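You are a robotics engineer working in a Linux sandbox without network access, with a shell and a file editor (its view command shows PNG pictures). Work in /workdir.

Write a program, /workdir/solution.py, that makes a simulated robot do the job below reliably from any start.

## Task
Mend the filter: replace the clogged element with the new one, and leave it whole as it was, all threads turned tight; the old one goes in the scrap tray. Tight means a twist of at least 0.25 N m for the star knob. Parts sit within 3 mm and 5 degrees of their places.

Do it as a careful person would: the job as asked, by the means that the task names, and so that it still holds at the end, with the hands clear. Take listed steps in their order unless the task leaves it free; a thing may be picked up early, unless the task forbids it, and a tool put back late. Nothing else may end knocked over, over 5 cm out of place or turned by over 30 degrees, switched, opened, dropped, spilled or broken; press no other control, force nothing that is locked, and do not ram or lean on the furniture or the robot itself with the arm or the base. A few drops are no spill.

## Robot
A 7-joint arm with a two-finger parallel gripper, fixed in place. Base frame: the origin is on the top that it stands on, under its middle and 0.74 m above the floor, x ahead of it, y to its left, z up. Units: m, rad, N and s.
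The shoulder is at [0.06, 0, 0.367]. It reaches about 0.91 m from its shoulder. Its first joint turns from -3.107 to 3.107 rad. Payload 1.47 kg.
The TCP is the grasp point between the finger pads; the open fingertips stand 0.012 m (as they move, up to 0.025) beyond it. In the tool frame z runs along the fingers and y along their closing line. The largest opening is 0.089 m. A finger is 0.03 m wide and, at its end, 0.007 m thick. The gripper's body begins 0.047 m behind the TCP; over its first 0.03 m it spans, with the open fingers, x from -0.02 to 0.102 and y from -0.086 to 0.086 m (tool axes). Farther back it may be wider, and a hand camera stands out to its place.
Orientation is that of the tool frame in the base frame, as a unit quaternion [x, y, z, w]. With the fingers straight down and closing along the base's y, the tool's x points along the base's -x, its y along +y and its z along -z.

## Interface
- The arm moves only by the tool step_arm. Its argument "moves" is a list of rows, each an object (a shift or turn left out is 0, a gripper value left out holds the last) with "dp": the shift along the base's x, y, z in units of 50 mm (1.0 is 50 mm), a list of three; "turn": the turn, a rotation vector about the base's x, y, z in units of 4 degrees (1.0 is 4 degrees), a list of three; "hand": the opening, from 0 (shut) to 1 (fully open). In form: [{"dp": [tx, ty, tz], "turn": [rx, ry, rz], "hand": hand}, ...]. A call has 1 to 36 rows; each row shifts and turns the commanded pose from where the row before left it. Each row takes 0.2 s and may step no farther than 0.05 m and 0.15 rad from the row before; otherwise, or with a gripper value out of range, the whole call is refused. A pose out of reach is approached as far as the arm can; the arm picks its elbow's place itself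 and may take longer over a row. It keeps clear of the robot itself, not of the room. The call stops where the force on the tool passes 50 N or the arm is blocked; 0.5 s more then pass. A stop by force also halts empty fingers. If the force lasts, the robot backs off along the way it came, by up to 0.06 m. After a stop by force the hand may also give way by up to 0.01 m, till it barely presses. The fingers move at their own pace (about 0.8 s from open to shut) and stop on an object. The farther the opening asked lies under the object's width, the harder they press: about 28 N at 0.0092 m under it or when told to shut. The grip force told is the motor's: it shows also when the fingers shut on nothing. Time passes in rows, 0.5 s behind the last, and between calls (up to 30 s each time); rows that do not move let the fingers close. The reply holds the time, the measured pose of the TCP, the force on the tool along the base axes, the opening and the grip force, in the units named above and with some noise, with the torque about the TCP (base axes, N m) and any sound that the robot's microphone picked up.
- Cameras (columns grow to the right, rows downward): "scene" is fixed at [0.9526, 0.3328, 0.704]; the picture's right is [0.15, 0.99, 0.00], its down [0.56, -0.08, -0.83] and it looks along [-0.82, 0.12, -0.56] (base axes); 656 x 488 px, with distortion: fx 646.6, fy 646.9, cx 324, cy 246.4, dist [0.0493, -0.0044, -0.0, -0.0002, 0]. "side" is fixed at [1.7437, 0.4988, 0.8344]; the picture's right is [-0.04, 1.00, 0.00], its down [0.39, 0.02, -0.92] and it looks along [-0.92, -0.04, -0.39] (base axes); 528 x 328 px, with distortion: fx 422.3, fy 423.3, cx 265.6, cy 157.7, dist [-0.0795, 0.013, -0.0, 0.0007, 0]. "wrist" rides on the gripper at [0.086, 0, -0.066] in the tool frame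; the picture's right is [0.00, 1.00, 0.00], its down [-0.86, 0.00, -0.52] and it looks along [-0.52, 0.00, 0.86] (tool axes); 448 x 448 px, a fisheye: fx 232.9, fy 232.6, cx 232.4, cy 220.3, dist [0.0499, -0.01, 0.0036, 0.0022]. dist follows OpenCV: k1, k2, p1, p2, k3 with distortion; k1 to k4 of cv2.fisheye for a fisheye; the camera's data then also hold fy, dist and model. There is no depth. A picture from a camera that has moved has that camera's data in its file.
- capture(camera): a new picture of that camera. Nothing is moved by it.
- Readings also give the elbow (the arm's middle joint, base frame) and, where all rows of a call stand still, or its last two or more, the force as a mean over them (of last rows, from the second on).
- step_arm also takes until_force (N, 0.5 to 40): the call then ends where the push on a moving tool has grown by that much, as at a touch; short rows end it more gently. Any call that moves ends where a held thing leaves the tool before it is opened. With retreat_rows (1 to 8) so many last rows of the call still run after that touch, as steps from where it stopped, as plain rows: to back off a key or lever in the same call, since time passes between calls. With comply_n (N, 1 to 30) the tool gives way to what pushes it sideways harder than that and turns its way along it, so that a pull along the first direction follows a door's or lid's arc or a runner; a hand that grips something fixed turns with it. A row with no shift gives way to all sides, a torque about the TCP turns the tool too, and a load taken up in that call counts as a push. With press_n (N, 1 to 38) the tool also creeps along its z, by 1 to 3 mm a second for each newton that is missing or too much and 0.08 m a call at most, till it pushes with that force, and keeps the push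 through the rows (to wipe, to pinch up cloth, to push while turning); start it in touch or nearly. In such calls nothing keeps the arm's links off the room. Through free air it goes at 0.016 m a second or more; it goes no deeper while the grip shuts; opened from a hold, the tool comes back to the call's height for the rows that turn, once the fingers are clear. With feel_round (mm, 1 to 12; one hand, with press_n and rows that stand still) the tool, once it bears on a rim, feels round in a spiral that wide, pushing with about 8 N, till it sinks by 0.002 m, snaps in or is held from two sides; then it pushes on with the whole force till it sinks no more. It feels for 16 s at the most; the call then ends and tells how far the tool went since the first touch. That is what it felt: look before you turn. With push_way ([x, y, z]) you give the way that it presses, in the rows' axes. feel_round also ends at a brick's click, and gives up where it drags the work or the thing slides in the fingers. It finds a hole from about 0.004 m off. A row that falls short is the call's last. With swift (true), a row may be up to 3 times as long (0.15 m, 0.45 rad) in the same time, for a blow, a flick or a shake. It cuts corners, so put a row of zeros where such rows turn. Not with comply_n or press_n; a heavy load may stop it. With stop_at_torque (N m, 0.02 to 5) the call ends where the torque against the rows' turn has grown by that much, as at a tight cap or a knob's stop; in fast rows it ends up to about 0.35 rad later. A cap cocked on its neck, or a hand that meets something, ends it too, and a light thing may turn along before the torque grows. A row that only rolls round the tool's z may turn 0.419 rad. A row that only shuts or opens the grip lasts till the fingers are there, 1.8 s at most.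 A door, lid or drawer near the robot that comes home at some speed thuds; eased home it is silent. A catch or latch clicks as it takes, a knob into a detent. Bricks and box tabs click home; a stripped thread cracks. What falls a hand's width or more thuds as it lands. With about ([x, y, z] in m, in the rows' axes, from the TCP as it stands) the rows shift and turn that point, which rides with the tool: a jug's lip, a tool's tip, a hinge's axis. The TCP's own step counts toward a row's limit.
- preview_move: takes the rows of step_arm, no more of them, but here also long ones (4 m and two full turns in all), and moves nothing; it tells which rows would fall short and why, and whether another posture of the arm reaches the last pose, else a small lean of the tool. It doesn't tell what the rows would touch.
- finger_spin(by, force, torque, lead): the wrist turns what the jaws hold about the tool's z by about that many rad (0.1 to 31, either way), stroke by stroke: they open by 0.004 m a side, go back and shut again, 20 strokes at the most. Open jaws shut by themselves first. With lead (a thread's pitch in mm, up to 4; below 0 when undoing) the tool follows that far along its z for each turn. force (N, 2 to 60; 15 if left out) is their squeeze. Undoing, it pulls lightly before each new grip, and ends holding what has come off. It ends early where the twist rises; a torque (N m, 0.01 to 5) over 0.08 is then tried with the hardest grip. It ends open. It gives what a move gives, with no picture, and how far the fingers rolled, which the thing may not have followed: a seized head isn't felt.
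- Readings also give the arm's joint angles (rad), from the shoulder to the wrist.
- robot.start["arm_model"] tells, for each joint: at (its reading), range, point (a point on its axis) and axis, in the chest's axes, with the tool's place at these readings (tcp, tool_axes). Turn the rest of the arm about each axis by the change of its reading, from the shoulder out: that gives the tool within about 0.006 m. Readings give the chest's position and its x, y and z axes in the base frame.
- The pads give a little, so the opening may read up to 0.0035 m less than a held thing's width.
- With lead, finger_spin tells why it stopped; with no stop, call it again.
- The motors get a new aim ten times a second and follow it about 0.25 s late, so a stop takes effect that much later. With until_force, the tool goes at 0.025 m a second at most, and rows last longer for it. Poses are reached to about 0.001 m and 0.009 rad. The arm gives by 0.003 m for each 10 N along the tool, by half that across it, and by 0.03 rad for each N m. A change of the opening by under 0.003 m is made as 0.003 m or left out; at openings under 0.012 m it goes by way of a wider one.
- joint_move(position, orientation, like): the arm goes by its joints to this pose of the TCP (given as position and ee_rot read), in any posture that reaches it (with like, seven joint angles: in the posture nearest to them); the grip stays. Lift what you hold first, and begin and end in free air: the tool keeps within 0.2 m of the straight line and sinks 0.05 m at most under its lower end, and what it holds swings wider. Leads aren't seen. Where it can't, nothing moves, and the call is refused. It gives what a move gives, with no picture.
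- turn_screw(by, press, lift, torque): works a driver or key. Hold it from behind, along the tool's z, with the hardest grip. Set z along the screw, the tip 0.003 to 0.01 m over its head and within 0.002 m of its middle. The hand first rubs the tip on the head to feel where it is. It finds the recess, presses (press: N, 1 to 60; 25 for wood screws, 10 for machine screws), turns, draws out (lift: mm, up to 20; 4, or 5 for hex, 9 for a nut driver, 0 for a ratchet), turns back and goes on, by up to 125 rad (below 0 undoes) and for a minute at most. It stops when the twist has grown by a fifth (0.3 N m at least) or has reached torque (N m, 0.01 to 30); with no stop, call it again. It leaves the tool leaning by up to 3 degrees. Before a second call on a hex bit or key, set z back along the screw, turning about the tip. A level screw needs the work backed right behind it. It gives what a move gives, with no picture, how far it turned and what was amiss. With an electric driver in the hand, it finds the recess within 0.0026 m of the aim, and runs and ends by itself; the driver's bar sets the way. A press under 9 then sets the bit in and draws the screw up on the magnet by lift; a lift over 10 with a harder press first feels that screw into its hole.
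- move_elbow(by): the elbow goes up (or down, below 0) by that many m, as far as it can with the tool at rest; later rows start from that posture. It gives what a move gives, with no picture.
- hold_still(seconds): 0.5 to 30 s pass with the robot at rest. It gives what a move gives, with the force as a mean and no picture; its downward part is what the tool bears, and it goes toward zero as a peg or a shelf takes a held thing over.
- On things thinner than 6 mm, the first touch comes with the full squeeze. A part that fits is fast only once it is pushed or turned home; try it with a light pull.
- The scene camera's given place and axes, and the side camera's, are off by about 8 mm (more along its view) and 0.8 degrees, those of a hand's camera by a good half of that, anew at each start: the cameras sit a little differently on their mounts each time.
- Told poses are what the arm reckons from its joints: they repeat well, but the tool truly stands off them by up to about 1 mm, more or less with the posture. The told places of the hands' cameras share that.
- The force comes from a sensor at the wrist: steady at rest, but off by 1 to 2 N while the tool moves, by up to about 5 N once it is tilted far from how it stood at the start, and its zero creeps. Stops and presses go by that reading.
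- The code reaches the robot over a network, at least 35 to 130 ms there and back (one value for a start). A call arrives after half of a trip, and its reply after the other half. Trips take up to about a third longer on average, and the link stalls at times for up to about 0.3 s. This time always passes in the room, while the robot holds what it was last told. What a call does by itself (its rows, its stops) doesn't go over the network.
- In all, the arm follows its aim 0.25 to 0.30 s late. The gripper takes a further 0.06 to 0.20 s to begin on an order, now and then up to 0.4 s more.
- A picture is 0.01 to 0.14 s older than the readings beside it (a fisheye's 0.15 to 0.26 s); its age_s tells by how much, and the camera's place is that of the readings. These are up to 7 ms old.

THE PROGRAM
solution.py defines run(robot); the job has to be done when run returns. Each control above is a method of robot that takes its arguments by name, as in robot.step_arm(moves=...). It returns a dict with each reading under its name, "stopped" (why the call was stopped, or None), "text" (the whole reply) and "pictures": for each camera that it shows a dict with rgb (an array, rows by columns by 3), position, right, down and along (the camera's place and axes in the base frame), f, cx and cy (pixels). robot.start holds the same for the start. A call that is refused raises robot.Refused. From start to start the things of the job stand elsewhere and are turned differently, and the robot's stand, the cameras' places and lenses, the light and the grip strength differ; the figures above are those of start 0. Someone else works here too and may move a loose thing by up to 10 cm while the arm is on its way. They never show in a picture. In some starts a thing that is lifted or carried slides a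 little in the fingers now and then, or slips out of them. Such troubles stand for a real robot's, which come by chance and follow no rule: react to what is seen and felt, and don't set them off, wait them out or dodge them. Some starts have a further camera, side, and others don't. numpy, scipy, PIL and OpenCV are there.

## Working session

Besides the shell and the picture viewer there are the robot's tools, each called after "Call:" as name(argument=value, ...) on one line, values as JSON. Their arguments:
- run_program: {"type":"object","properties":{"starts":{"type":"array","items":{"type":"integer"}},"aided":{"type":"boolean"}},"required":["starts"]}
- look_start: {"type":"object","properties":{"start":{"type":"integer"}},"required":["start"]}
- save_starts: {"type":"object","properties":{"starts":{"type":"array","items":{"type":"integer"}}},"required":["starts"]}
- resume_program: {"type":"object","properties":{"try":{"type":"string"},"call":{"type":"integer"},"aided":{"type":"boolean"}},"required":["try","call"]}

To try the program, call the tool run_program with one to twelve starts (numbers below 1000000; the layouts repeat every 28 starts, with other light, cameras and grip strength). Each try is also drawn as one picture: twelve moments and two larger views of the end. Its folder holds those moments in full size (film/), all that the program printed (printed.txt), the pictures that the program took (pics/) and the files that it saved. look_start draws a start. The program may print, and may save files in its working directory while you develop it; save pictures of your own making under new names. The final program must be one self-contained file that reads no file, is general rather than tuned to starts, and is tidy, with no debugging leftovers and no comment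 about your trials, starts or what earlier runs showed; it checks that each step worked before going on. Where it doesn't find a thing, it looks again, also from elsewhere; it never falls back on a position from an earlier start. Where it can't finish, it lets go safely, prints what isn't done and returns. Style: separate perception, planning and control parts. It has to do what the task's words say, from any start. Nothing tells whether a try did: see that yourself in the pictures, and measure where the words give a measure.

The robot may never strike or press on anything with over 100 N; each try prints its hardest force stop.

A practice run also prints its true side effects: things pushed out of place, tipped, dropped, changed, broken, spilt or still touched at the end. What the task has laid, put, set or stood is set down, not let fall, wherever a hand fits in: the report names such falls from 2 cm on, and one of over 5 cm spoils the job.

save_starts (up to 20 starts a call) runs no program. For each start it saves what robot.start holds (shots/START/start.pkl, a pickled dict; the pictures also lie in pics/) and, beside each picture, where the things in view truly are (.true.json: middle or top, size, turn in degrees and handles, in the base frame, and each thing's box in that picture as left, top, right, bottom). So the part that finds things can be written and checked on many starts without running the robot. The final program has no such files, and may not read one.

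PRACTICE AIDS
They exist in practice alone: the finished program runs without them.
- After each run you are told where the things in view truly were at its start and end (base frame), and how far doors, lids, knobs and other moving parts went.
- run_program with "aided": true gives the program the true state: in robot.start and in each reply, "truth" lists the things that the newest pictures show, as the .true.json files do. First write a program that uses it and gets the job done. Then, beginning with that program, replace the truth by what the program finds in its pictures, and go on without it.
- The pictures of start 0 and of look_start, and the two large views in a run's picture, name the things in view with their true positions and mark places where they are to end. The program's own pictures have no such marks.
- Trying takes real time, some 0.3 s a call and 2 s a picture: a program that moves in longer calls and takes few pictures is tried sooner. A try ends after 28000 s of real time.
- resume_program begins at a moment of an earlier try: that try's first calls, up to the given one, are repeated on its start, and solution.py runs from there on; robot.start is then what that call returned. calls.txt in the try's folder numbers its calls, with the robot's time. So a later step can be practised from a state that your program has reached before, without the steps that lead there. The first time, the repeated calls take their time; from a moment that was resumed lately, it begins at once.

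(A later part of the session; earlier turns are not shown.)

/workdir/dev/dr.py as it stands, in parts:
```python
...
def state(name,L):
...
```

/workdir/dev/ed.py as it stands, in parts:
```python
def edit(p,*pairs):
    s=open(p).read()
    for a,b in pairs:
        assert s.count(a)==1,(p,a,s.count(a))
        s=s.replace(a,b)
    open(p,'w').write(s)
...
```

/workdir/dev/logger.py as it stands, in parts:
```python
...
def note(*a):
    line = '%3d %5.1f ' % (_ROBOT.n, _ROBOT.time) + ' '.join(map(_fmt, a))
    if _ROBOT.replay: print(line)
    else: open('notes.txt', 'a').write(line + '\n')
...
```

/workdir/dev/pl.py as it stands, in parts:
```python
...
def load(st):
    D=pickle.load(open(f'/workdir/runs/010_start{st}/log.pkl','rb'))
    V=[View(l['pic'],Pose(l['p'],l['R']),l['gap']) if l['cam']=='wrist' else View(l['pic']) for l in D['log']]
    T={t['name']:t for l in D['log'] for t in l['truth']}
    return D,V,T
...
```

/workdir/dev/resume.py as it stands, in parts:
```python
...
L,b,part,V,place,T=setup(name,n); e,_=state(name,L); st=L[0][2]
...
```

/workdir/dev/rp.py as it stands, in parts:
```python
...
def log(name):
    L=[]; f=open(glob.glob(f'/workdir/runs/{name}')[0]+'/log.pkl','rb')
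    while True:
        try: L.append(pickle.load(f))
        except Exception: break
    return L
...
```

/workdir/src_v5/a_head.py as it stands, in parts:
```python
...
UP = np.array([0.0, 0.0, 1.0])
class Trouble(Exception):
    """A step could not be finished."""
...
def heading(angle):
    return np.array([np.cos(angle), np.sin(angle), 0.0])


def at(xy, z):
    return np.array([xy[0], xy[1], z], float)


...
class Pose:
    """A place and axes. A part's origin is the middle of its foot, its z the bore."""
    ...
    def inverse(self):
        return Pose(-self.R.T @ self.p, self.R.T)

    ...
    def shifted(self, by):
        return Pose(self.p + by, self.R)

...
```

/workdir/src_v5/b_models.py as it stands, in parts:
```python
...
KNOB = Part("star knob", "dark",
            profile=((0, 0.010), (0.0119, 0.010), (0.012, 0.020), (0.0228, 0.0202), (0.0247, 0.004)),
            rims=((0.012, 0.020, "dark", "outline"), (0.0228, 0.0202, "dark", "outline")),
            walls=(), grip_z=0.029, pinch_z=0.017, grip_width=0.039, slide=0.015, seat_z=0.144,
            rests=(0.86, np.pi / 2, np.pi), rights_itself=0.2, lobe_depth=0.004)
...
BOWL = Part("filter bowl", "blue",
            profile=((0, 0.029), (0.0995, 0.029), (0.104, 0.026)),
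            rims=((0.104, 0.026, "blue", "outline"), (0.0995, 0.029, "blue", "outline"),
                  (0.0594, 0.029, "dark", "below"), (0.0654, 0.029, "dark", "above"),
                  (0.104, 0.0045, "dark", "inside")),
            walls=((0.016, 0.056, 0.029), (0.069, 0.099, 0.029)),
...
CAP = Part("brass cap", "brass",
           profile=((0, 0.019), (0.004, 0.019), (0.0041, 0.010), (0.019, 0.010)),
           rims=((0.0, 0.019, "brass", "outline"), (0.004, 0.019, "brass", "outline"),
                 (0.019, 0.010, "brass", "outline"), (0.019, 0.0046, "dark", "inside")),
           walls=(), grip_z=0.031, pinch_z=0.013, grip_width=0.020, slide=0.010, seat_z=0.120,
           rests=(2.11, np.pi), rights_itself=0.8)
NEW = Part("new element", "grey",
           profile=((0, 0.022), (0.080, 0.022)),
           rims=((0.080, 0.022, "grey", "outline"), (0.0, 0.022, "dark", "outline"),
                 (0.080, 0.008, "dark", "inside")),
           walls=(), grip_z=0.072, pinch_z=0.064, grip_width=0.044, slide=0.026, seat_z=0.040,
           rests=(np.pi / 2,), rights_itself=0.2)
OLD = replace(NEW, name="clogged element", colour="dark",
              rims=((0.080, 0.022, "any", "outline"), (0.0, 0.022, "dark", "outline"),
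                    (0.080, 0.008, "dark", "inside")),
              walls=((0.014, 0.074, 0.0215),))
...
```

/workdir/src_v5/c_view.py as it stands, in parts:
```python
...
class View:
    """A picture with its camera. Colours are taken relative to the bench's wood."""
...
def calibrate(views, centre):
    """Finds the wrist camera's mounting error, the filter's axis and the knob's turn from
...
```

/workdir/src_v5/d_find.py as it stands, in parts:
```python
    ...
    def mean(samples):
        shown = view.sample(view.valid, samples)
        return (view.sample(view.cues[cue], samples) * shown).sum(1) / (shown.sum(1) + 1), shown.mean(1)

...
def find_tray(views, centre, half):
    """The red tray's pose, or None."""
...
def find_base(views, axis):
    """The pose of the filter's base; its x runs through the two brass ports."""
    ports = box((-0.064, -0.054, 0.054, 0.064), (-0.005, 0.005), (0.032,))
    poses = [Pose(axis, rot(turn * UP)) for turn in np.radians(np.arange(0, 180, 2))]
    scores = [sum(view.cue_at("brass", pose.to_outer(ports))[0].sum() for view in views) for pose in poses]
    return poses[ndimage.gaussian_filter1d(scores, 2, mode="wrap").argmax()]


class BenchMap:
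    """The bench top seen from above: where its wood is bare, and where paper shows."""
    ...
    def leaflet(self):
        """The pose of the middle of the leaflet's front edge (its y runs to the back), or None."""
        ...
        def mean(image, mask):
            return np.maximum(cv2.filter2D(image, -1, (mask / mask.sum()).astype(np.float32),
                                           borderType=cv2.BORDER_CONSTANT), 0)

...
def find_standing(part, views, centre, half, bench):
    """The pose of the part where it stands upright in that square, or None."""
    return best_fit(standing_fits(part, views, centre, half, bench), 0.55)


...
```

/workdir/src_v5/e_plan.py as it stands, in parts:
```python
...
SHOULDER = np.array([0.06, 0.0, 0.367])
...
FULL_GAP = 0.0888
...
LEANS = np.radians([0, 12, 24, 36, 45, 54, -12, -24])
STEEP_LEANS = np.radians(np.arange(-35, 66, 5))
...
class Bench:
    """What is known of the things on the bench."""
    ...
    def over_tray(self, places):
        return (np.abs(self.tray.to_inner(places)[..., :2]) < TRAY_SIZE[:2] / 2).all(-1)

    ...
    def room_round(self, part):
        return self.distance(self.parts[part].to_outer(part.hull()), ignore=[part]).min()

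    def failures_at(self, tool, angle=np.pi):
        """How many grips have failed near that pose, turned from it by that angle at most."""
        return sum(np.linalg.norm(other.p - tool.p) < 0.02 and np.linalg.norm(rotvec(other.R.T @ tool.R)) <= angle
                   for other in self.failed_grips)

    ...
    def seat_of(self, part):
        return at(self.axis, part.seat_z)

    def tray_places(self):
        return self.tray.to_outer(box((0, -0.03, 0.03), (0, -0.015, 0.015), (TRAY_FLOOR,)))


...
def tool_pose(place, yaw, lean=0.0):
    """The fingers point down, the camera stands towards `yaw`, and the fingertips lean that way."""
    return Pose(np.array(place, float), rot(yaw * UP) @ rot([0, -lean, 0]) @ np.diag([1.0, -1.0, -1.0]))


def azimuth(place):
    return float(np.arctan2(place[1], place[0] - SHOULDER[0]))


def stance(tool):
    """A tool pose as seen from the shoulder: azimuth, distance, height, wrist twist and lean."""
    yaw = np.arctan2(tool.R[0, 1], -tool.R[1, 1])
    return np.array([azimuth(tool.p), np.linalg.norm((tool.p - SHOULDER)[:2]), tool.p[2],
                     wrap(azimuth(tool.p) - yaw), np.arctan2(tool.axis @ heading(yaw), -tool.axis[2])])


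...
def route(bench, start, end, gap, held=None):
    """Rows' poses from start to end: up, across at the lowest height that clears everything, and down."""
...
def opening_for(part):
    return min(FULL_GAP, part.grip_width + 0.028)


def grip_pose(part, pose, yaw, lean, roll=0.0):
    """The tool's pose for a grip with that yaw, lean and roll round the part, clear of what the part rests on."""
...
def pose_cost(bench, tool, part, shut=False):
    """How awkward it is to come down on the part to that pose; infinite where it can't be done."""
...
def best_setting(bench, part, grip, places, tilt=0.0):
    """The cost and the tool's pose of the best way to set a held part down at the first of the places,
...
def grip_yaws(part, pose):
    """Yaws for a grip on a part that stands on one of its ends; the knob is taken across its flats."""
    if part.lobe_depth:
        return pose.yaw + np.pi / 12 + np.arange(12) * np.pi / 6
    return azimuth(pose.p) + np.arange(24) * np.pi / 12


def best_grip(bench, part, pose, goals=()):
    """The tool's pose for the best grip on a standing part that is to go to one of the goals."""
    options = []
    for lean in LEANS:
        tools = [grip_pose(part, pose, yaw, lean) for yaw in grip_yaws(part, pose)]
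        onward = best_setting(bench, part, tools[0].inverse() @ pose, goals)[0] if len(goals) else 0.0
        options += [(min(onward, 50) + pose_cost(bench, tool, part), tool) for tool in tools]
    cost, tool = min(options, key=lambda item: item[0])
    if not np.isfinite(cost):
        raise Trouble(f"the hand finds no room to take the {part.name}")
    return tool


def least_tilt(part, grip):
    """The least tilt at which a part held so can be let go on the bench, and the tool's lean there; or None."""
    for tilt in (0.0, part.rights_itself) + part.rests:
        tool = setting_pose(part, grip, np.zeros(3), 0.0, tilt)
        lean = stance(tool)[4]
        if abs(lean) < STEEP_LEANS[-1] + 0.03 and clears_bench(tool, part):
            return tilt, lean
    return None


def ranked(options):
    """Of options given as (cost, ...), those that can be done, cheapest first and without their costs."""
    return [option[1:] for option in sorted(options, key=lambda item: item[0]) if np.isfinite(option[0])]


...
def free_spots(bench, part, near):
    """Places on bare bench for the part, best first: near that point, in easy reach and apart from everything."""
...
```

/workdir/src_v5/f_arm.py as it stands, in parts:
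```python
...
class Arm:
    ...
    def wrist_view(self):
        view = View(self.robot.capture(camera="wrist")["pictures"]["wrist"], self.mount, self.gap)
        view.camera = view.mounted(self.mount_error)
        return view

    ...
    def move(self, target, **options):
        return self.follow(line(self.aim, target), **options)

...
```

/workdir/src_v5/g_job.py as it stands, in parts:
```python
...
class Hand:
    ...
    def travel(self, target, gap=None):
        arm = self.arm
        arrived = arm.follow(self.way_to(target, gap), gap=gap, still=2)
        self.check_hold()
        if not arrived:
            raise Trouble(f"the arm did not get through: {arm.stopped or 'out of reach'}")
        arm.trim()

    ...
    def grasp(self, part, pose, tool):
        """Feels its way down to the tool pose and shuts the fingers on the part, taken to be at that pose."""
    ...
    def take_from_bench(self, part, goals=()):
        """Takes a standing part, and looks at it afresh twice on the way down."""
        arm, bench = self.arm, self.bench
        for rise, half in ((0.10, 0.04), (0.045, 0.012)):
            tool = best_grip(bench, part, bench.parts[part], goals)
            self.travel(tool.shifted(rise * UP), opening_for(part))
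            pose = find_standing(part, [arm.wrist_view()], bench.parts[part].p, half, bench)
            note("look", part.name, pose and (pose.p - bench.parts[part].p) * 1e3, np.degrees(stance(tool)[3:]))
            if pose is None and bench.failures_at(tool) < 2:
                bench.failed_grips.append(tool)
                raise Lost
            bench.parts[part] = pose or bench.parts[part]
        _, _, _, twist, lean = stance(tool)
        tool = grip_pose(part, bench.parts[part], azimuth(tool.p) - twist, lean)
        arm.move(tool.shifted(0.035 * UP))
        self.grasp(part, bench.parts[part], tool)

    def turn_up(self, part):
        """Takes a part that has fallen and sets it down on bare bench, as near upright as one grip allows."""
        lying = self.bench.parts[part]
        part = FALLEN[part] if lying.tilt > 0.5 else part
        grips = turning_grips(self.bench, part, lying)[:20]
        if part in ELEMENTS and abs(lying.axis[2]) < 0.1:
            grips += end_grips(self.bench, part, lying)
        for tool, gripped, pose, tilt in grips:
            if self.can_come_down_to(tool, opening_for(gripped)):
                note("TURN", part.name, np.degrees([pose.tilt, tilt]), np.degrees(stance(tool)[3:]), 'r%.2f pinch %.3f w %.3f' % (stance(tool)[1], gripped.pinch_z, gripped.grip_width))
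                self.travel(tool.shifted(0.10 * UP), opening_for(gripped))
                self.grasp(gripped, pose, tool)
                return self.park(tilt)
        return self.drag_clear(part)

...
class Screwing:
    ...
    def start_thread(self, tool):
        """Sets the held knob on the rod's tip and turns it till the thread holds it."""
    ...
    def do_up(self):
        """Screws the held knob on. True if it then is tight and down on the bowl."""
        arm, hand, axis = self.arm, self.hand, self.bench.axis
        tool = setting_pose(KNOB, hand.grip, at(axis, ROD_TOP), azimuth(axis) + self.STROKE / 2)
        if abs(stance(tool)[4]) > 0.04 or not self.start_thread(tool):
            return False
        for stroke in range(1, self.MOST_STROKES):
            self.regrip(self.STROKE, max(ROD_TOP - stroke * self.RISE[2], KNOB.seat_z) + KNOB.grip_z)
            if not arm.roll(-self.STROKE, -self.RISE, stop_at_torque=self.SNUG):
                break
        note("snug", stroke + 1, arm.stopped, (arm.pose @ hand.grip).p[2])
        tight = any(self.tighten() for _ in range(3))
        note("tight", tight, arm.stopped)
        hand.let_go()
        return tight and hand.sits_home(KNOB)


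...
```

```bash
cd /workdir && python3 dev/slides.py '0[23]*' 2>/dev/null | grep -i -E "moved|move" | head -40; cat dev/slides.py
```

```text
022_start106 95:capb FELL from [230. 550. 177.] to [ 91. 452.  10.] tilt 0 tcp [ 89. 450. 143.] | 150:capb MOVED [18. 55.  0.] tilt 0 tcp-dist 0.07
023_start112 52:knobs slid [ 2.3  0.3 -0.3] tilt 0 z0.16 | 58:knobs slid [ 2.2  0.3 -0.5] tilt 0 z0.16 | 64:knobs slid [ 2.   0.1 -0.3] tilt 0 z0.16 | 70:knobs slid [ 2.   0.1 -0.4] tilt 0 z0.16 | 76:knobs slid [2.1 0.2 0.5] tilt 0 z0.16 | 82:knobs slid [2.2 0.3 0.1] tilt 0 z0.16 | 88:knobs slid [ 2.3  0.4 -0.1] tilt 0 z0.16 | 94:knobs slid [ 1.9  0.4 -0.1] tilt 0 z0.16 | 100:knobs slid [ 2.6 -0.6 -0.3] tilt 0 z0.16 | 103:knobs slid [-1.  -2.1 -0.1] tilt 0 z0.11 | 145:elemn MOVED [ 35. -72.   0.] tilt 0 tcp-dist 0.08 | 214:knobs slid [ 2.   2.2 -0.5] tilt 1 z0.18 | 218:knobs slid [-2.2 -0.3  0.1] tilt 0 z0.16 | 224:knobs slid [-2.4 -0.1  0.3] tilt 0 z0.16 | 228:knobs slid [-2.3 -0.5  0.3] tilt 0 z0.16 | 232:knobs slid [-2.2 -0.7  0.5] tilt 0 z0.16 | 236:knobs slid [-2.  -0.5 -0.7] tilt 0 z0.16 | 244:knobs slid [-2.2 -0.3  0.3] tilt 0 z0.16 | 248:knobs slid [-2.5 -0.5  0.1] tilt 0 z0.16 | 252:knobs slid [-2.  -0.4  0.1] tilt 0 z0.16
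023_start115 115:elemn MOVED [-31. -92.   0.] tilt 0 tcp-dist 0.08
023_start117 22:knobs slid [-0.6 -2.1 -0.1] tilt 0 z0.16 | 28:knobs slid [-0.9 -2.2 -0.4] tilt 0 z0.16 | 34:knobs slid [-0.6 -2.  -0. ] tilt 0 z0.16 | 40:knobs slid [-0.5 -1.9 -0.2] tilt 0 z0.16 | 46:knobs slid [-0.7 -2.1  0.7] tilt 0 z0.16 | 52:knobs slid [-0.4 -2.1 -0.4] tilt 0 z0.16 | 58:knobs slid [-0.5 -2.  -0.2] tilt 0 z0.16 | 64:knobs slid [-0.5 -2.2 -0.1] tilt 0 z0.16 | 132:capb MOVED [ 51. -23.   0.] tilt 0 tcp-dist 0.07 | 167:bowlf slid [ 0.3 -0.6 14.6] tilt 0 z0.21 | 189:knobs slid [ 1.6 -1.   3.2] tilt 0 z0.18 | 193:knobs slid [0.7 2.1 0.2] tilt 0 z0.16 | 199:knobs slid [0.7 2.1 0.3] tilt 0 z0.16 | 203:knobs slid [0.5 2.  0.4] tilt 0 z0.16 | 211:knobs slid [ 0.5  2.  -0.8] tilt 0 z0.16 | 219:knobs slid [0.6 2.3 0.2] tilt 0 z0.16 | 223:knobs slid [0.6 2.4 0.1] tilt 0 z0.16 | 227:knobs slid [0.5 2.2 0.6] tilt 0 z0.16
023_start119 84:bowlf MOVED [-100. -140.  -67.] tilt 0 tcp-dist 0.17 | 86:bowlf MOVED [ -1.   0. -66.] tilt 0 tcp-dist 0.01 | 87:bowlf MOVED [  0.   1. -14.] tilt 0 tcp-dist 0.04 | 114:elemn MOVED [-41. -75.   0.] tilt 0 tcp-dist 0.08 | 183:knobs slid [-0.1  0.4  3.4] tilt 0 z0.18
026_start131 27:elemn MOVED [ -5. -43. -73.] tilt 31 tcp-dist 0.03 | 28:elemn MOVED [ -2. -16. -31.] tilt 0 tcp-dist 0.06 | 110:knobs slid [ 0.3 -0.1  0.4] tilt 47 z0.11 | 137:bowlf slid [ 0.5 -0.2 -0.3] tilt 46 z0.12 | 139:bowlf MOVED [62. 43.  0.] tilt 90 tcp-dist 0.30 | 164:capb slid [-1.2  0.1 -0.7] tilt 44 z0.11 | 191:elemc slid [ 0.1 -0.2  0.9] tilt 42 z0.10
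026_start133 27:elemn slid [ 0.8  0.2 -0.7] tilt 45 z0.12 | 110:knobs slid [0.2 0.3 0.1] tilt 50 z0.13 | 137:bowlf slid [-1.8  0.9  0.2] tilt 51 z0.09 | 164:capb slid [ 1.3  1.1 -1.1] tilt 46 z0.12 | 165:elemn MOVED [28. 29.  0.] tilt 90 tcp-dist 0.16 | 191:elemc slid [-0.7 -0.8 -0.2] tilt 39 z0.12
026_start134 21:elemn MOVED [-32. -85.   0.] tilt 0 tcp-dist 0.08 | 32:elemn slid [-0.  -0.7  0. ] tilt 48 z0.10 | 109:knobs slid [-0.  -0.3  0.3] tilt 38 z0.12 | 136:bowlf slid [1.3 0.  1.4] tilt 38 z0.10 | 163:capb slid [ 0.2 -0.1  1.2] tilt 40 z0.10 | 190:elemc slid [ 0.7 -0.1 -0.5] tilt 50 z0.13
026_start139 27:elemn slid [-0.1 -0.3  0.2] tilt 50 z0.12 | 104:knobs slid [-0.9  0.2  0.3] tilt 39 z0.12 | 131:bowlf slid [ 0.2 -0.7 -0.9] tilt 51 z0.09 | 133:bowlf MOVED [15.  5.  0.] tilt 90 tcp-dist 0.30 | 158:capb slid [ 0.2  0.4 -0.9] tilt 51 z0.15 | 185:elemc slid [-0.1 -0.7  0.3] tilt 35 z0.12
028_start142 92:knobs slid [ 0.   0.3 -0.4] tilt 13 z0.11 | 198:capb MOVED [-19.   4.   0.] tilt 121 tcp-dist 0.27 | 199:capb MOVED [-12. -35.   0.] tilt 121 tcp-dist 0.26 | 200:capb MOVED [40. 14.  0.] tilt 121 tcp-dist 0.26 | 201:capb MOVED [-13.  20.   0.] tilt 121 tcp-dist 0.35 | 225:capb MOVED [-274.  177.   99.] tilt 121 tcp-dist 0.34 | 227:capb MOVED [ -2.  -2. -70.] tilt 121 tcp-dist 0.05 | 228:capb MOVED [  1.   0. -21.] tilt 121 tcp-dist 0.01 | 229:capb MOVED [ 0.  0. -8.] tilt 121 tcp-dist 0.02 | 230:capb MOVED [ -4. -10.   0.] tilt 121 tcp-dist 0.02 | 246:capb MOVED [  4.  12. 108.] tilt 47 tcp-dist 0.12 | 248:capb MOVED [  0.  -1. -70.] tilt 47 tcp-dist 0.06 | 249:capb MOVED [  0.   0. -21.] tilt 47 tcp-dist 0.02 | 250:capb MOVED [  0.   0. -10.] tilt 47 tcp-dist 0.01 | 251:capb MOVED [ -5.  -4. -10.] tilt 0 tcp-dist 0.02
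028_start143 86:leafc MOVED [-3.  9.  0.] tilt 0 tcp-dist 0.31 | 87:bowlf MOVED [  92. -124.  -11.] tilt 90 tcp-dist 0.36 | 88:bowlf MOVED [ 108. -227.    0.] tilt 90 tcp-dist 0.36 | 89:bowlf MOVED [ 34. -71.   0.] tilt 90 tcp-dist 0.44 | 90:bowlf MOVED [ 44. -93.   0.] tilt 90 tcp-dist 0.49
028_start144 87:bowlf MOVED [  9.   7. -12.] tilt 90 tcp-dist 0.27 | 105:bowlf slid [-0.3 -0.2  0.4] tilt 0 z0.15 | 212:bowlf MOVED [-549.   30. -649.] tilt 106 tcp-dist 0.44 | 213:bowlf MOVED [-535.   32.  -93.] tilt 90 tcp-dist 1.29
028_start145 75:knobs MOVED [-21. -28.  -1.] tilt 49 tcp-dist 0.30 | 76:knobs MOVED [22. 15.  0.] tilt 49 tcp-dist 0.28 | 77:knobs MOVED [-35.   5.   0.] tilt 49 tcp-dist 0.29 | 78:knobs MOVED [30.  9.  0.] tilt 49 tcp-dist 0.35 | 103:knobs slid [ 0.6 -0.2 -0.5] tilt 1 z0.11 | 293:knobs MOVED [ 0. 25. -4.] tilt 49 tcp-dist 0.30 | 294:knobs MOVED [ 13. -24.   0.] tilt 49 tcp-dist 0.29 | 295:knobs MOVED [-7. 32.  0.] tilt 49 tcp-dist 0.29 | 296:knobs MOVED [18.  0.  0.] tilt 49 tcp-dist 0.36 | 321:knobs slid [-0.9  0.4 -0.5] tilt 0 z0.11 | 360:knobs slid [0.5 0.  0.2] tilt 5 z0.17
028_start146 154:elemn MOVED [ 15. -76.   0.] tilt 0 tcp-dist 0.08 | 273:knobs slid [-0.8  0.3 -0.2] tilt 90 z0.12 | 295:knobs slid [-0.1  0.3 -0.2] tilt 12 z0.11
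029_start148 103:bowlf MOVED [-5.  8. -9.] tilt 90 tcp-dist 0.24 | 121:bowlf slid [-0.2  0.5  0. ] tilt 1 z0.15 | 142:bowlf slid [-0.1 -0.4 -0.1] tilt 90 z0.13
029_start150 102:knobs slid [ 0.1 -0.8  0.1] tilt 90 z0.12 | 125:knobs slid [-1.7  0.6  0.4] tilt 14 z0.11 | 147:bowlf MOVED [ 10. -10.  -8.] tilt 90 tcp-dist 0.20 | 164:bowlf slid [-0.6  0.1 -0.6] tilt 9 z0.15 | 186:bowlf slid [ 0.7 -0.2  0. ] tilt 90 z0.13
029_start151 98:knobs slid [-5.1 -0.1  0.6] tilt 0 z0.16 | 270:capb slid [-0.3 -0.   3.1] tilt 0 z0.18 | 288:bowlf MOVED [-247.  -57. -210.] tilt 124 tcp-dist 0.38 | 289:bowlf MOVED [-581.   15. -531.] tilt 90 tcp-dist 0.67 | 290:bowlf MOVED [-92. 125.   0.] tilt 90 tcp-dist 1.45 | 291:bowlf MOVED [-312.  421.    0.] tilt 90 tcp-dist 1.54 | 292:bowlf MOVED [-14.  19.   0.] tilt 90 tcp-dist 1.88
029_start152 92:knobs slid [ 0.3 -0.   0. ] tilt 90 z0.12 | 113:knobs slid [ 0.3  1.1 -0.3] tilt 12 z0.12 | 254:knobs MOVED [96. 16.  0.] tilt 0 tcp-dist 0.22 | 255:bowlf MOVED [-132.  -24.    0.] tilt 90 tcp-dist 0.23 | 256:bowlf MOVED [  21. -215. -739.] tilt 91 tcp-dist 0.29 | 257:bowlf MOVED [66. 12. -1.] tilt 90 tcp-dist 1.01 | 258:bowlf MOVED [73. 13.  0.] tilt 90 tcp-dist 1.09
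029_start153 223:knobs MOVED [67. 21.  0.] tilt 0 tcp-dist 0.05 | 261:knobs slid [-0.1 -0.  -0.4] tilt 2 z0.11 | 287:knobs slid [-0.5 -0.7 -0.4] tilt 3 z0.17
029_start155 92:knobs slid [ 0.7  0.3 -0.6] tilt 90 z0.12 | 113:knobs slid [-0.3 -0.8 -0.7] tilt 1 z0.11 | 134:leafc MOVED [15.  3.  0.] tilt 0 tcp-dist 0.22 | 135:bowlf MOVED [-16.  17.  -1.] tilt 90 tcp-dist 0.23 | 136:bowlf MOVED [ 28. -35.   0.] tilt 90 tcp-dist 0.24 | 158:bowlf MOVED [23.  1.  1.] tilt 90 tcp-dist 0.08 | 173:bowlf slid [-0.1 -0.7  2.1] tilt 14 z0.17 | 174:bowlf slid [-0.4 -0.5  0.6] tilt 12 z0.15 | 222:elemn MOVED [ 1. 60.  0.] tilt 0 tcp-dist 0.08 | 298:knobs slid [-0.6 -0.9  0.2] tilt 4 z0.17
029_start156 235:bowlf MOVED [-37.  45. -18.] tilt 90 tcp-dist 0.30 | 236:bowlf MOVED [-39.  45.   0.] tilt 90 tcp-dist 0.32 | 262:bowlf slid [-0.8 -0.   1.2] tilt 0 z0.15 | 304:knobs MOVED [-310. -280.  -62.] tilt 178 tcp-dist 0.95
029_start157 145:elemc slid [-0.5  0.8 -0.7] tilt 180 z0.14 | 267:bowlf MOVED [   0.  150. -109.] tilt 90 tcp-dist 1.02 | 268:bowlf MOVED [-13.  16.   0.] tilt 90 tcp-dist 1.09
# true in-hand changes and moves of loose things: slides.py RUNGLOB...
import sys,os
exec(open('/workdir/dev/rp.py').read())
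for d in sorted(sum((glob.glob('/workdir/runs/'+p) for p in sys.argv[1:]),[])):
    L=log(os.path.basename(d)); prev={}; out=[]; last={}
    for i,(n,k,r) in enumerate(L):
        if isinstance(r,str) or 'position' not in r: continue
        tool=Pose(np.array(r['position']),Rotation.from_quat(r['ee_rot']).as_matrix()); cur={}
        for name,t in truth(L,i).items():
            c=np.array(t['centre']); rel=tool.to_inner(c); nm=name.split()[-1][:4]+name[0]
            held=r['grasp_force']>5 and r['finger_gap']>0.01 and np.hypot(*rel[:2])<0.03 and -0.01<rel[2]<0.05 and abs(r['finger_gap']-t['size'][0]*(0.52 if 'cap' in name else 1))<0.005
            if held:
                cur[name]=(rel,t['tilt'])
                if name in prev:
                    dd=rel-prev[name][0]
                    if np.abs(dd).max()>0.0019 or abs(t['tilt']-prev[name][1])>1: out.append(f"{i}:{nm} slid {(dd*1e3).round(1)} tilt {t['tilt']} z{c[2]:.2f}")
            elif name in last and (np.linalg.norm(c-last[name])>0.008) and not last.get(name+'h'): out.append(f"{i}:{nm} MOVED {((c-last[name])*1e3).round()} tilt {t['tilt']} tcp-dist {np.linalg.norm(tool.p-last[name]):.2f}")
            elif name in prev and r['finger_gap']<0.01: out.append(f"{i}:{nm} FELL from {last[name]*1e3} to {c*1e3} tilt {t['tilt']} tcp {(tool.p*1e3).round()}")
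            last[name]=c; last[name+'h']=held
        prev=cur
    print(os.path.basename(d),' | '.join(out))
```

```bash
cd /workdir && cat dev/dr.py | head -30; echo ----; cat dev/rp.py | head -40; ls shots/0 shots/0/pics; python3 - <<'E'
import json,glob,numpy as np
out=[]
for s in range(28):
    T={}
    for f in glob.glob(f'/workdir/shots/{s}/pics/*.true.json'):
        j=json.load(open(f)); j=j if isinstance(j,list) else j.get('things',j)
        for t in j: T[t['name']]=t
    if s==0: print(T.keys())
    g=lambda n:[v for k,v in T.items() if n in k][0]
    try:
        c=np.array(g('new element')['centre']); k=np.array(g('star knob')['centre'])
        az=lambda p:np.degrees(np.arctan2(p[1],p[0]-.06)); r=lambda p:np.hypot(p[0]-.06,p[1])
        out.append('%d: el r%.2f az%.0f fil r%.2f az%.0f'%(s,r(c),az(c),r(k),az(k)))
    except Exception as e: out.append(f'{s}: ?')
print('\n'.join(' | '.join(out[i:i+3]) for i in range(0,28,3)))
E
```

```text
# dropped-part samples of run 026
exec(open('/workdir/dev/rp.py').read())
import os,re
PARTS={p.name:p for p in (KNOB,BOWL,CAP,OLD,NEW)}
TN={'star knob':'star knob','filter bowl':'filter bowl','brass cap':'brass end cap','clogged element':'clogged element','new element':'new element'}
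def state(name,L):
    f=f'/tmp/st_{name}.pkl'
    if not os.path.exists(f):
        W=[i for i in range(len(L)) if L[i][0]=='capture' and L[i][1]['camera']=='wrist'][:8]
        V=[view_at(L,i) for i in W]; sc=next(i for i in range(len(L)) if L[i][0]=='capture')
        pl=find_filter([view_at(L,sc)])[0]; pl=find_filter(V[:4],pl,0.1,0.25)[0]
        e,k,sh=calibrate(V,pl); ch=BenchMap(V[:4],k.p); lf=ch.leaflet(); tr=find_tray(V[:4],k.p,0.5)
        pickle.dump((e,k.p,(lf.p,lf.R),(tr.p,tr.R),W),open(f,'wb'))
    e,p,lf,tr,W=pickle.load(open(f,'rb'))
    V=[view_at(L,i,e) for i in W[:4]]; b=Bench(find_base(V,at(p,0)),BenchMap(V,p),Pose(*lf)); b.tray=Pose(*tr)
    return e,b
def samples(pat='026_*',want=None):
    for d in sorted(glob.glob('/workdir/runs/'+pat)):
        name=os.path.basename(d); L=log(name); N=open(d+'/notes.txt').read(); st=None
        for m in re.finditer(r'(\d+) +\S+ HIGH (.*)',N):
            part=PARTS[m.group(2).strip()]
            if want and part not in want: continue
            st=st or state(name,L); e,b=st
            n=int(m.group(1)); caps=[i for i in range(n+1,min(n+22,len(L))) if L[i][0]=='capture' and L[i][1]['camera']=='wrist']
            T={}
            for i in range(n,min(n+11,len(L))): T.update(truth(L,i))
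            low=caps[5:9] if len(caps)>=9 and caps[8]-caps[5]==6 else []
            yield dict(name=name[-3:],part=part,bench=b,T=T,t=T.get(TN[part.name]),high=[view_at(L,i,e) for i in caps[:4]],low=[view_at(L,i,e) for i in low],near=np.array(L[n][2]['position']))
def crop(v,c,size=180,half=0.065,img=None):
    px=v.project(np.array(c)); s=size/2/(233*half/np.linalg.norm(v.camera.p-c))
----
# replay helpers: L=log('012_start1') ; replay(L)
import glob,pickle,json,time,sys
exec(''.join(open(f).read() for f in sorted(glob.glob('/workdir/src/[a-z]_*.py')))+open('/workdir/dev/logger.py').read())
exec(open('/workdir/dev/pl.py').read().split('STS=')[1].split('\n',1)[1])
np.set_printoptions(precision=2,suppress=True,linewidth=170)
def log(name):
    L=[]; f=open(glob.glob(f'/workdir/runs/{name}')[0]+'/log.pkl','rb')
    while True:
        try: L.append(pickle.load(f))
        except Exception: break
    return L
def unpack(r):
    r=dict(r); r['pictures']={k:dict(v,rgb=cv2.imdecode(v['rgb'],1)) for k,v in r['pictures'].items()}; return r
class End(BaseException): pass
class Fake:
    replay=True
    class Refused(Exception): pass
    def __init__(s,L,upto=None): s.L=L; s.start=unpack(L[0][2]); s.n=0; s.i=0; s.time=0.; s.upto=upto or len(L)-1
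    def __getattr__(s,name):
        def call(**kw):
            s.i+=1
            if s.i>s.upto: raise End('end of log')
            n,k,r=s.L[s.i]
            if n!=name: raise End(f'diverged at {s.i}: {name} vs {n}')
            if isinstance(r,str): raise s.Refused(r)
            s.n+=1; s.time=r.get('time',s.time); return unpack(r)
        return call
def job_at(L,upto=None,quiet=False):
    global _ROBOT
    _ROBOT=Fake(L,upto); j=Job(_ROBOT)
    try: j.do()
    except End as e: print(e)
    return j
def view_at(L,i,error=np.zeros(6)):
    st=L[0][2]; mount=Pose(np.array(st['position']),Rotation.from_quat(st['ee_rot']).as_matrix()).inverse()@View(unpack(st)['pictures']['wrist']).told
    gap=next(L[k][2]['finger_gap'] for k in range(i,-1,-1) if not isinstance(L[k][2],str) and 'finger_gap' in L[k][2])
    (cam,p),=unpack(L[i][2])['pictures'].items()
    if cam!='wrist': return View(p)
    v=View(p,mount,gap); v.camera=v.mounted(error); return v
def truth(L,i): return {t['name']:t for t in L[i][2].get('truth',[]) if 'centre' in t}
shots/0:
pics
start.pkl

shots/0/pics:
000_scene.json
000_scene.png
000_scene.true.json
000_side.json
000_side.png
000_side.true.json
000_wrist.json
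000_wrist.png
000_wrist.true.json
dict_keys(['new element', 'filter bowl', 'star knob', 'scrap tray'])
0: el r0.72 az62 fil r0.60 az67 | 1: el r0.70 az-80 fil r0.58 az-73 | 2: el r0.65 az-67 fil r0.61 az-79
3: el r0.59 az-10 fil r0.55 az8 | 4: el r0.68 az-69 fil r0.62 az-74 | 5: el r0.63 az-32 fil r0.47 az-34
6: el r0.41 az71 fil r0.51 az71 | 7: el r0.74 az-24 fil r0.57 az-31 | 8: el r0.67 az36 fil r0.56 az47
9: el r0.76 az-73 fil r0.62 az-74 | 10: el r0.72 az73 fil r0.53 az76 | 11: el r0.38 az57 fil r0.48 az69
12: el r0.70 az-22 fil r0.59 az-26 | 13: el r0.65 az91 fil r0.51 az83 | 14: el r0.68 az83 fil r0.59 az69
15: el r0.46 az-83 fil r0.62 az-74 | 16: el r0.30 az-33 fil r0.52 az-31 | 17: el r0.74 az-25 fil r0.57 az-31
18: el r0.65 az-28 fil r0.49 az-23 | 19: el r0.74 az-68 fil r0.62 az-74 | 20: el r0.54 az-13 fil r0.45 az-20
21: el r0.68 az18 fil r0.54 az25 | 22: el r0.38 az46 fil r0.58 az73 | 23: el r0.71 az60 fil r0.58 az73
24: el r0.79 az-31 fil r0.54 az-25 | 25: el r0.64 az-32 fil r0.48 az-28 | 26: el r0.56 az36 fil r0.56 az47
27: el r0.69 az51 fil r0.57 az57
```

```bash
cd /workdir && nproc && cat > dev/mc2.py <<'E'
# moves of the new element in all 28 layouts: is there a grip, a way, and a way onto the rod?
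exec(open('/workdir/dev/dr.py').read())
from multiprocessing import Pool
def one(d):
    name=os.path.basename(d); L=log(name); e,b=state(name,L); s=int(name.split('start')[1])%28; T={}
    for f in glob.glob(f'/workdir/shots/{s}/pics/*.true.json'):
        j=json.load(open(f)); j=j if isinstance(j,list) else j.get('things',j)
        for t in j: T[t['name']]=t
    home=at(T['new element']['centre'],0)
    b.parts={p:Pose(b.seat_of(p)) for p in (OLD,CAP,BOWL,KNOB)}; b.parts[NEW]=Pose(home)
    for p in (KNOB,BOWL,CAP):
        del b.parts[p]; b.parts[p]=Pose(next(free_spots(b,p,b.axis)))
    b.parts[OLD]=Pose(b.tray_places()[0]); start=tool_pose(at(b.axis,0.22),azimuth(b.axis)); p=NEW; n=0; bad=[]
    for dist,a in product((0.07,0.10),np.arange(16)*np.pi/8):
        pose=Pose(home+dist*heading(azimuth(home)+a)); b.parts[p]=pose
        if b.room_round(p)<0.004 or b.over_tray(pose.p): continue
        n+=1
        try:
            tool=best_grip(b,p,pose,[b.seat_of(p)]); route(b,start,tool.shifted(0.10*UP),opening_for(p))
            route(b,tool,tool.shifted(0.045*UP),opening_for(p))
            grip=tool.inverse()@pose; del b.parts[p]
            c,t2=best_setting(b,p,grip,[b.seat_of(p)])
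            if not np.isfinite(c): c,t2=best_setting(b,p,grip,[next(free_spots(b,p,b.axis))]); bad.append('(park)')
            route(b,tool,t2.shifted(0.15*UP),p.grip_width,(p,grip))
        except Trouble as t:
            b.parts[p]=pose; bad.append('r%.3f/a%d/room%.0f/%s'%(np.linalg.norm((pose.p-SHOULDER)[:2]),np.degrees(a),1e3*b.room_round(p),str(t)[9:17]))
    return s,n,bad
D=sorted(glob.glob('/workdir/runs/019_*')+glob.glob('/workdir/runs/020_*')+glob.glob('/workdir/runs/021_*'))
R=Pool(int(sys.argv[1])).map(one,D)
for s,n,bad in R:
    if bad: print(s,n,' '.join(bad))
print(sum(sum(x!='(park)' for x in r[2]) for r in R),'of',sum(r[1] for r in R))
E
time OMP_NUM_THREADS=1 OPENBLAS_NUM_THREADS=1 python3 dev/mc2.py 2
```

```text
2multiprocessing.pool.RemoteTraceback: 
"""
Traceback (most recent call last):
  File "/workdir/dev/mc2.py", line 5, in one
    name=os.path.basename(d); L=log(name); e,b=state(name,L); s=int(name.split('start')[1])%28; T={}
                                               ~~~~~^^^^^^^^
  File "<string>", line 11, in state
  File "<string>", line 583, in find_filter
  File "<string>", line 550, in showing
ValueError: zero-size array to reduction operation maximum which has no identity
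"""

The above exception was the direct cause of the following exception:

Traceback (most recent call last):
  File "/workdir/dev/mc2.py", line 29, in <module>
    R=Pool(int(sys.argv[1])).map(one,D)
ValueError: zero-size array to reduction operation maximum which has no identity

real	2m5.877s
user	3m46.132s
sys	0m1.834s
```

```bash
cd /workdir && python3 - <<'E'
s=open('dev/mc2.py').read()
s=s.replace("""    name=os.path.basename(d); L=log(name); e,b=state(name,L); s=int(name.split('start')[1])%28; T={}
""","""    name=os.path.basename(d); b=bench_of(d); s=int(name.split('start')[1])%28; T={}
""")
s=s.replace("def one(d):","""def bench_of(d):
    F=sorted(glob.glob(d+'/pics/*_wrist.png')); f='/tmp/bn_'+os.path.basename(d)+'.pkl'
    def wview(f):
        p=json.load(open(f[:-4]+'.json')); p['rgb']=cv2.imread(f)[...,::-1]
        return View(p,Pose(np.array([0.086,0,-0.066]),np.array([[0,1,0],[-0.857,0,-0.515],[-0.515,0,0.857]]).T),FULL_GAP)
    if not os.path.exists(f):
        V=[wview(f) for f in F[1:9]]; e,k,sh=calibrate(V,np.mean([v.camera.p for v in V[4:]],0)*[1,1,0]); ch=BenchMap(V[:4],k.p)
        pp=lambda p:p and (p.p,p.R)
        pickle.dump((pp(find_base(V[:4],at(k.p,0))),pp(ch.leaflet()),pp(find_tray(V[:4],k.p,0.5)),ch.points,ch.room),open(f,'wb'))
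    base,lf,tr,points,room=pickle.load(open(f,'rb')); ch=type('C',(),dict(points=points,room=room))
    b=Bench(Pose(*base),ch,lf and Pose(*lf)); b.tray=Pose(*tr); return b
def one(d):""")
s=s.replace("D=sorted(glob.glob('/workdir/runs/019_*')+glob.glob('/workdir/runs/020_*')+glob.glob('/workdir/runs/021_*'))","D=[glob.glob(f'/workdir/runs/04[124]_start{n}')[0] for n in range(207,235)]")
open('dev/mc2.py','w').write(s)
E
time OMP_NUM_THREADS=1 OPENBLAS_NUM_THREADS=1 python3 dev/mc2.py 2
```

```text
24 32 r0.862/a0/room200/finds no r0.892/a0/room199/finds no r0.885/a22/room161/finds no r0.866/a45/room130/finds no r0.866/a315/room257/finds no r0.885/a337/room238/finds no
9 24 r0.862/a0/room74/finds no r0.855/a337/room112/finds no
8 of 652
real	2m20.705s
user	4m6.412s
sys	0m1.097s
```

```bash
cd /workdir && cat dev/ed.py && python3 - <<'E'
import re
p='src/e_plan.py'; s=open(p).read()
old=s[s.index("def best_grip("):s.index("def least_tilt(")]
new='''def best_grip(bench, part, pose, goals=()):
    """The tool's pose for the best grip on a standing part that is to go to one of the goals.
    A part that is too far off for a full grip is taken with the pads' far corners."""
    for leans, short in ((LEANS, 0.0), (STEEP_LEANS, 0.15 * part.grip_width), (STEEP_LEANS, 0.3 * part.grip_width)):
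        options = []
        for lean in leans:
            tools = [grip_pose(part, pose, yaw, lean).shifted(-short * heading(yaw)) for yaw in grip_yaws(part, pose)]
            onward = best_setting(bench, part, tools[0].inverse() @ pose, goals)[0] if len(goals) else 0.0
            options += [(min(onward, 50) + pose_cost(bench, tool, part), tool) for tool in tools]
        for tool, in ranked(options):
            return tool
    raise Trouble(f"the hand finds no room to take the {part.name}")


'''
s=s.replace(old,new); open(p,'w').write(s)
p='src/g_job.py'; s=open(p).read()
old=s[s.index("        arm, bench = self.arm, self.bench\n        for rise, half in"):s.index("    def turn_up(")]
new='''        arm, bench = self.arm, self.bench
        for rise, half in ((0.10, 0.04), (0.045, 0.012)):
            known = bench.parts[part]
            tool = best_grip(bench, part, known, goals)
            self.travel(tool.shifted(rise * UP), opening_for(part))
            pose = find_standing(part, [arm.wrist_view()], known.p, half, bench)
            note("look", part.name, pose and (pose.p - known.p) * 1e3, np.degrees(stance(tool)[3:]))
            if pose is None and bench.failures_at(tool) < 2:
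                bench.failed_grips.append(tool)
                raise Lost
            bench.parts[part] = pose or known
        tool = tool.shifted(bench.parts[part].p - known.p)
        arm.move(tool.shifted(0.035 * UP))
        self.grasp(part, bench.parts[part], tool)

'''
s=s.replace(old,new); open(p,'w').write(s)
E
time OMP_NUM_THREADS=1 OPENBLAS_NUM_THREADS=1 python3 dev/mc2.py 2
```

```text
def edit(p,*pairs):
    s=open(p).read()
    for a,b in pairs:
        assert s.count(a)==1,(p,a,s.count(a))
        s=s.replace(a,b)
    open(p,'w').write(s)
def between(p,a,b,new):
    s=open(p).read(); i=s.index(a); j=s.index(b,i) if b else len(s)
    open(p,'w').write(s[:i]+new+s[j:])
24 32 r0.892/a0/room199/finds no r0.885/a22/room161/finds no r0.885/a337/room238/finds no
3 of 652
real	1m11.913s
user	2m10.267s
sys	0m0.177s
```

```bash
cd /workdir && python3 - <<'E'
exec(open('dev/ed.py').read())
edit('src/e_plan.py',
("((LEANS, 0.0), (STEEP_LEANS, 0.15 * part.grip_width), (STEEP_LEANS, 0.3 * part.grip_width))","((LEANS, 0.0), (STEEP_LEANS, 0.006), (STEEP_LEANS, 0.012))"),
("""        for tool, in ranked(options):
            return tool
""","""        cost, tool = min(options, key=lambda item: item[0])
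        if np.isfinite(cost):
            return tool
"""))
edit('src/g_job.py',
("""        if abs(stance(tool)[4]) > 0.04 or not self.start_thread(tool):
""","""        in_line = abs(stance(tool)[4]) < 0.04 and np.linalg.norm((tool.p - axis)[:2]) < 0.004
        if not in_line or not self.start_thread(tool):
"""))
E
python3 dev/build.py; python3 dev/resume2.py 044_start233 4 "{'new element':(0.278,-0.829,0),'brass cap':(0.351,-0.529,0),'filter bowl':(0.09,-0.469,0),'star knob':(0.08,-0.588,0),'clogged element':(0.252,-0.383,0.004)}"; tail -22 solution.py | cut -c1-220; sed -n 128,136p runs/044_start233/calls.txt | cut -c1-150
```

```text
1714 lines
1776 lines
[ 0.23026733 -0.59965788  0.144     ] 0.7348668280871671
    global _ROBOT
    _ROBOT = robot if getattr(robot, 'replay', False) is True else _Logged(robot)
    try: _run(_ROBOT)
    except Exception:
        if _ROBOT.replay: raise
        note('EXC'); open('notes.txt', 'a').write(_tb.format_exc()); print(_tb.format_exc()[-500:])

import base64,zlib,types
_D={'e': [0.0009734849737037189, 0.0014744536761218167, 0.014329187044576648, -0.006769185256743618, -0.001387871513382108, 0.0006021418924600286], 'base': ([0.23026733323933735, -0.5996578773994884, 0.0], [[2.2204460492
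_P=lambda p:Pose(np.array(p[0]),np.array(p[1]))
def _init(arm,robot):
    arm.robot=robot; arm._read(robot.hold_still(seconds=0.5)); arm.aim=arm.pose; arm.mount=arm.pose.inverse()@View(robot.capture(camera='wrist')['pictures']['wrist']).told; arm.mount_error=np.array(_D['e'])
Arm.__init__=_init
def _do(job):
    base=_P(_D['base'])
    chart=types.SimpleNamespace(points=grid(base.p,0.6,0.005),room=np.frombuffer(zlib.decompress(base64.b64decode(_D['room'])),np.uint8).reshape(_D['shape'])/1000)
    job.bench=b=Bench(base,chart,_P(_D['leaflet'])); b.tray=_P(_D['tray']); job.hand=Hand(job.arm,b)
    b.parts={q:_P(_D['parts'][q.name]) for q in (KNOB,BOWL,CAP,OLD,NEW) if q.name in _D['parts']}
    job.to_do=job.to_do[-_D['left']:]
    job.look_for(job.to_do[0][1])
    while job.to_do: job.carry_out(*job.to_do[0][1:]); job.to_do.pop(0)
Job.do=_do
128 233.2 s capture
129 235.3 s step_arm
130 235.4 s capture
131 241.5 s step_arm
132 243.6 s joint_move
133 244.8 s step_arm
134 245.0 s capture
135 246.8 s step_arm
136 247.0 s capture
```

Call:
resume_program(try="runs/044_start233", call=133)

```text
start 233: the program ran to its end; ended at 322 s after 36 calls; force stops 0; side effects: none; picture: runs/046_start233/film.png
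truly, at the start (base frame, m): new element middle [0.278, -0.73, 0.04], turned -46.0 degrees; filter bowl middle [0.23, -0.6, 0.092], turned -90.0 degrees; star knob middle [0.23, -0.6, 0.156], turned -90.0 degrees; scrap tray top [0.25, -0.38, 0.004], turned -90.0 degrees; scrap tray middle [0.25, -0.38, 0.018], turned -90.0 degrees
truly, at the end (base frame, m): new element middle [0.278, -0.829, 0.04], turned -46.0 degrees; brass end cap middle [0.351, -0.529, 0.01], turned -77.0 degrees; filter bowl middle [0.09, -0.469, 0.052], turned -102.0 degrees; star knob middle [0.08, -0.588, 0.012], turned 138.0 degrees; clogged element middle [0.252, -0.383, 0.044], turned -80.0 degrees; scrap tray top [0.25, -0.38, 0.004], turned -90.0 degrees; coolant filter leaflet middle [0.512, -0.667, 0.133], turned -95.0 degrees; scrap tray middle [0.25, -0.38, 0.018], turned -90.0 degrees
Stopped, since the arm did not get through: out of reach. Not done: fit the new element; fit the brass cap; fit the bowl; screw the star knob on tight.
```

```bash
cd /workdir && cat runs/046_start233/notes.txt | cut -c1-200; cat dev/calls.py; python3 dev/calls.py 046_start233 10 40 2>&1 | cut -c1-260
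```

```text
 12 255.5 SEARCH new element [0.2772 -0.8285 0.0400] 0.000
 13 266.4 TROUBLE the arm did not get through: out of reach
 23 282.8 SEARCH new element [0.2772 -0.8285 0.0400] 0.000
 24 293.7 TROUBLE the arm did not get through: out of reach
 34 310.0 SEARCH new element [0.2772 -0.8282 0.0400] 0.000
 35 320.5 TROUBLE the arm did not get through: out of reach
 35 320.5 GAVE UP the arm did not get through: out of reach
import sys,pickle,glob,numpy as np
f=open(glob.glob(f'/workdir/runs/{sys.argv[1]}')[0]+'/log.pkl','rb'); L=[]
while True:
    try: L.append(pickle.load(f))
    except Exception: break
a=int(sys.argv[2]); b=int(sys.argv[3]) if len(sys.argv)>3 else len(L)
if a<0: a+=len(L)
for i in range(a,min(b+1,len(L))):
    n,k,r=L[i]
    if isinstance(r,str): print(i,n,'REFUSED',r[:200]); continue
    if n=='capture':
        print(i,'cap',k['camera'],*['| %s %s t%s'%(t['name'].split()[-1][:4],t['centre'],t['tilt']) for t in r.get('truth',[]) if 'centre' in t and len(sys.argv)>4 and any(w in t['name'] for w in sys.argv[4:])]); continue
    if 'position' not in r: print(i,n,r['text'][:150]); continue
    print(i,n[:4],len(k.get('moves',[])),{x:y for x,y in k.items() if x not in('moves','position','orientation','like')} or '',r['time'],r['position'],'q7 %.2f'%r['joint angles'][6],'F',r['contact_force'],'T',r['torque'][2],r['finger_gap'],r['grasp_force'],(r['stopped'] or '')[:45],*[l[:90] for l in r['text'].split('\n') if any(w in l for w in('sound','reach','heard','felt'))])
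10 cap wrist
11 step 6  255.5 [0.2183, -0.5995, 0.33] q7 -2.16 F [-0.1, -0.1, 0.0] T -0.01 0.0887 0.1 
12 cap wrist
13 step 26  266.4 [0.2321, -0.6588, 0.2849] q7 -1.84 F [0.1, 0.2, -0.1] T -0.01 0.0719 0.0  out of reach, approached as far as the arm can: row 8 (row 8: the arm is stretched; short 
14 step 36  274.4 [0.2178, -0.6005, 0.3291] q7 2.25 F [-0.1, 0.1, 0.0] T -0.01 0.0887 0.1 
15 join 0  275.5 [0.2176, -0.5999, 0.3298] q7 2.31 F [0.1, -0.1, -0.1] T 0.0 0.0887 0.1 
16 step 3  276.7 [0.2174, -0.6, 0.3299] q7 2.31 F [-0.1, 0.1, -0.3] T -0.01 0.0887 0.1 
17 cap wrist
18 step 6  278.7 [0.2175, -0.5998, 0.3293] q7 0.82 F [0.0, -0.1, 0.0] T 0.0 0.0887 0.0 
19 cap wrist
20 step 6  280.8 [0.2171, -0.5997, 0.3304] q7 -0.67 F [0.0, 0.0, 0.0] T -0.01 0.0887 0.0 
21 cap wrist
22 step 6  282.8 [0.2174, -0.5993, 0.3297] q7 -2.16 F [0.0, 0.2, -0.1] T -0.01 0.0887 0.0 
23 cap wrist
24 step 26  293.7 [0.2316, -0.6588, 0.2845] q7 -1.84 F [0.2, 0.2, 0.0] T -0.01 0.0719 0.1  out of reach, approached as far as the arm can: row 8 (row 8: the arm is stretched; short 
25 step 36  301.7 [0.2173, -0.6008, 0.3287] q7 2.25 F [0.1, 0.0, 0.0] T -0.01 0.0887 0.1 
26 join 0  302.8 [0.2174, -0.5996, 0.3306] q7 2.31 F [0.0, 0.2, 0.0] T -0.01 0.0887 0.1 
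27 step 3  304.0 [0.2171, -0.5997, 0.3304] q7 2.31 F [-0.2, 0.1, -0.1] T -0.01 0.0887 0.0 
28 cap wrist
29 step 6  306.0 [0.2171, -0.6, 0.3301] q7 0.82 F [0.1, 0.2, 0.2] T 0.0 0.0887 0.0 
30 cap wrist
31 step 6  308.0 [0.217, -0.5998, 0.3305] q7 -0.68 F [-0.1, 0.0, -0.1] T -0.01 0.0887 0.2 
32 cap wrist
33 step 6  310.0 [0.2171, -0.5998, 0.3303] q7 -2.17 F [0.0, 0.0, 0.1] T 0.0 0.0887 0.0 
34 cap wrist
35 step 26  320.5 [0.2317, -0.6594, 0.2849] q7 -1.84 F [0.4, 0.2, 0.4] T 0.0 0.0719 0.1  out of reach, approached as far as the arm can: row 8 (row 8: the arm is stretched; short 
36 step 2  322.4 [0.2217, -0.6204, 0.3643] q7 -1.83 F [0.3, 0.2, 0.3] T 0.0 0.0719 0.1 
```

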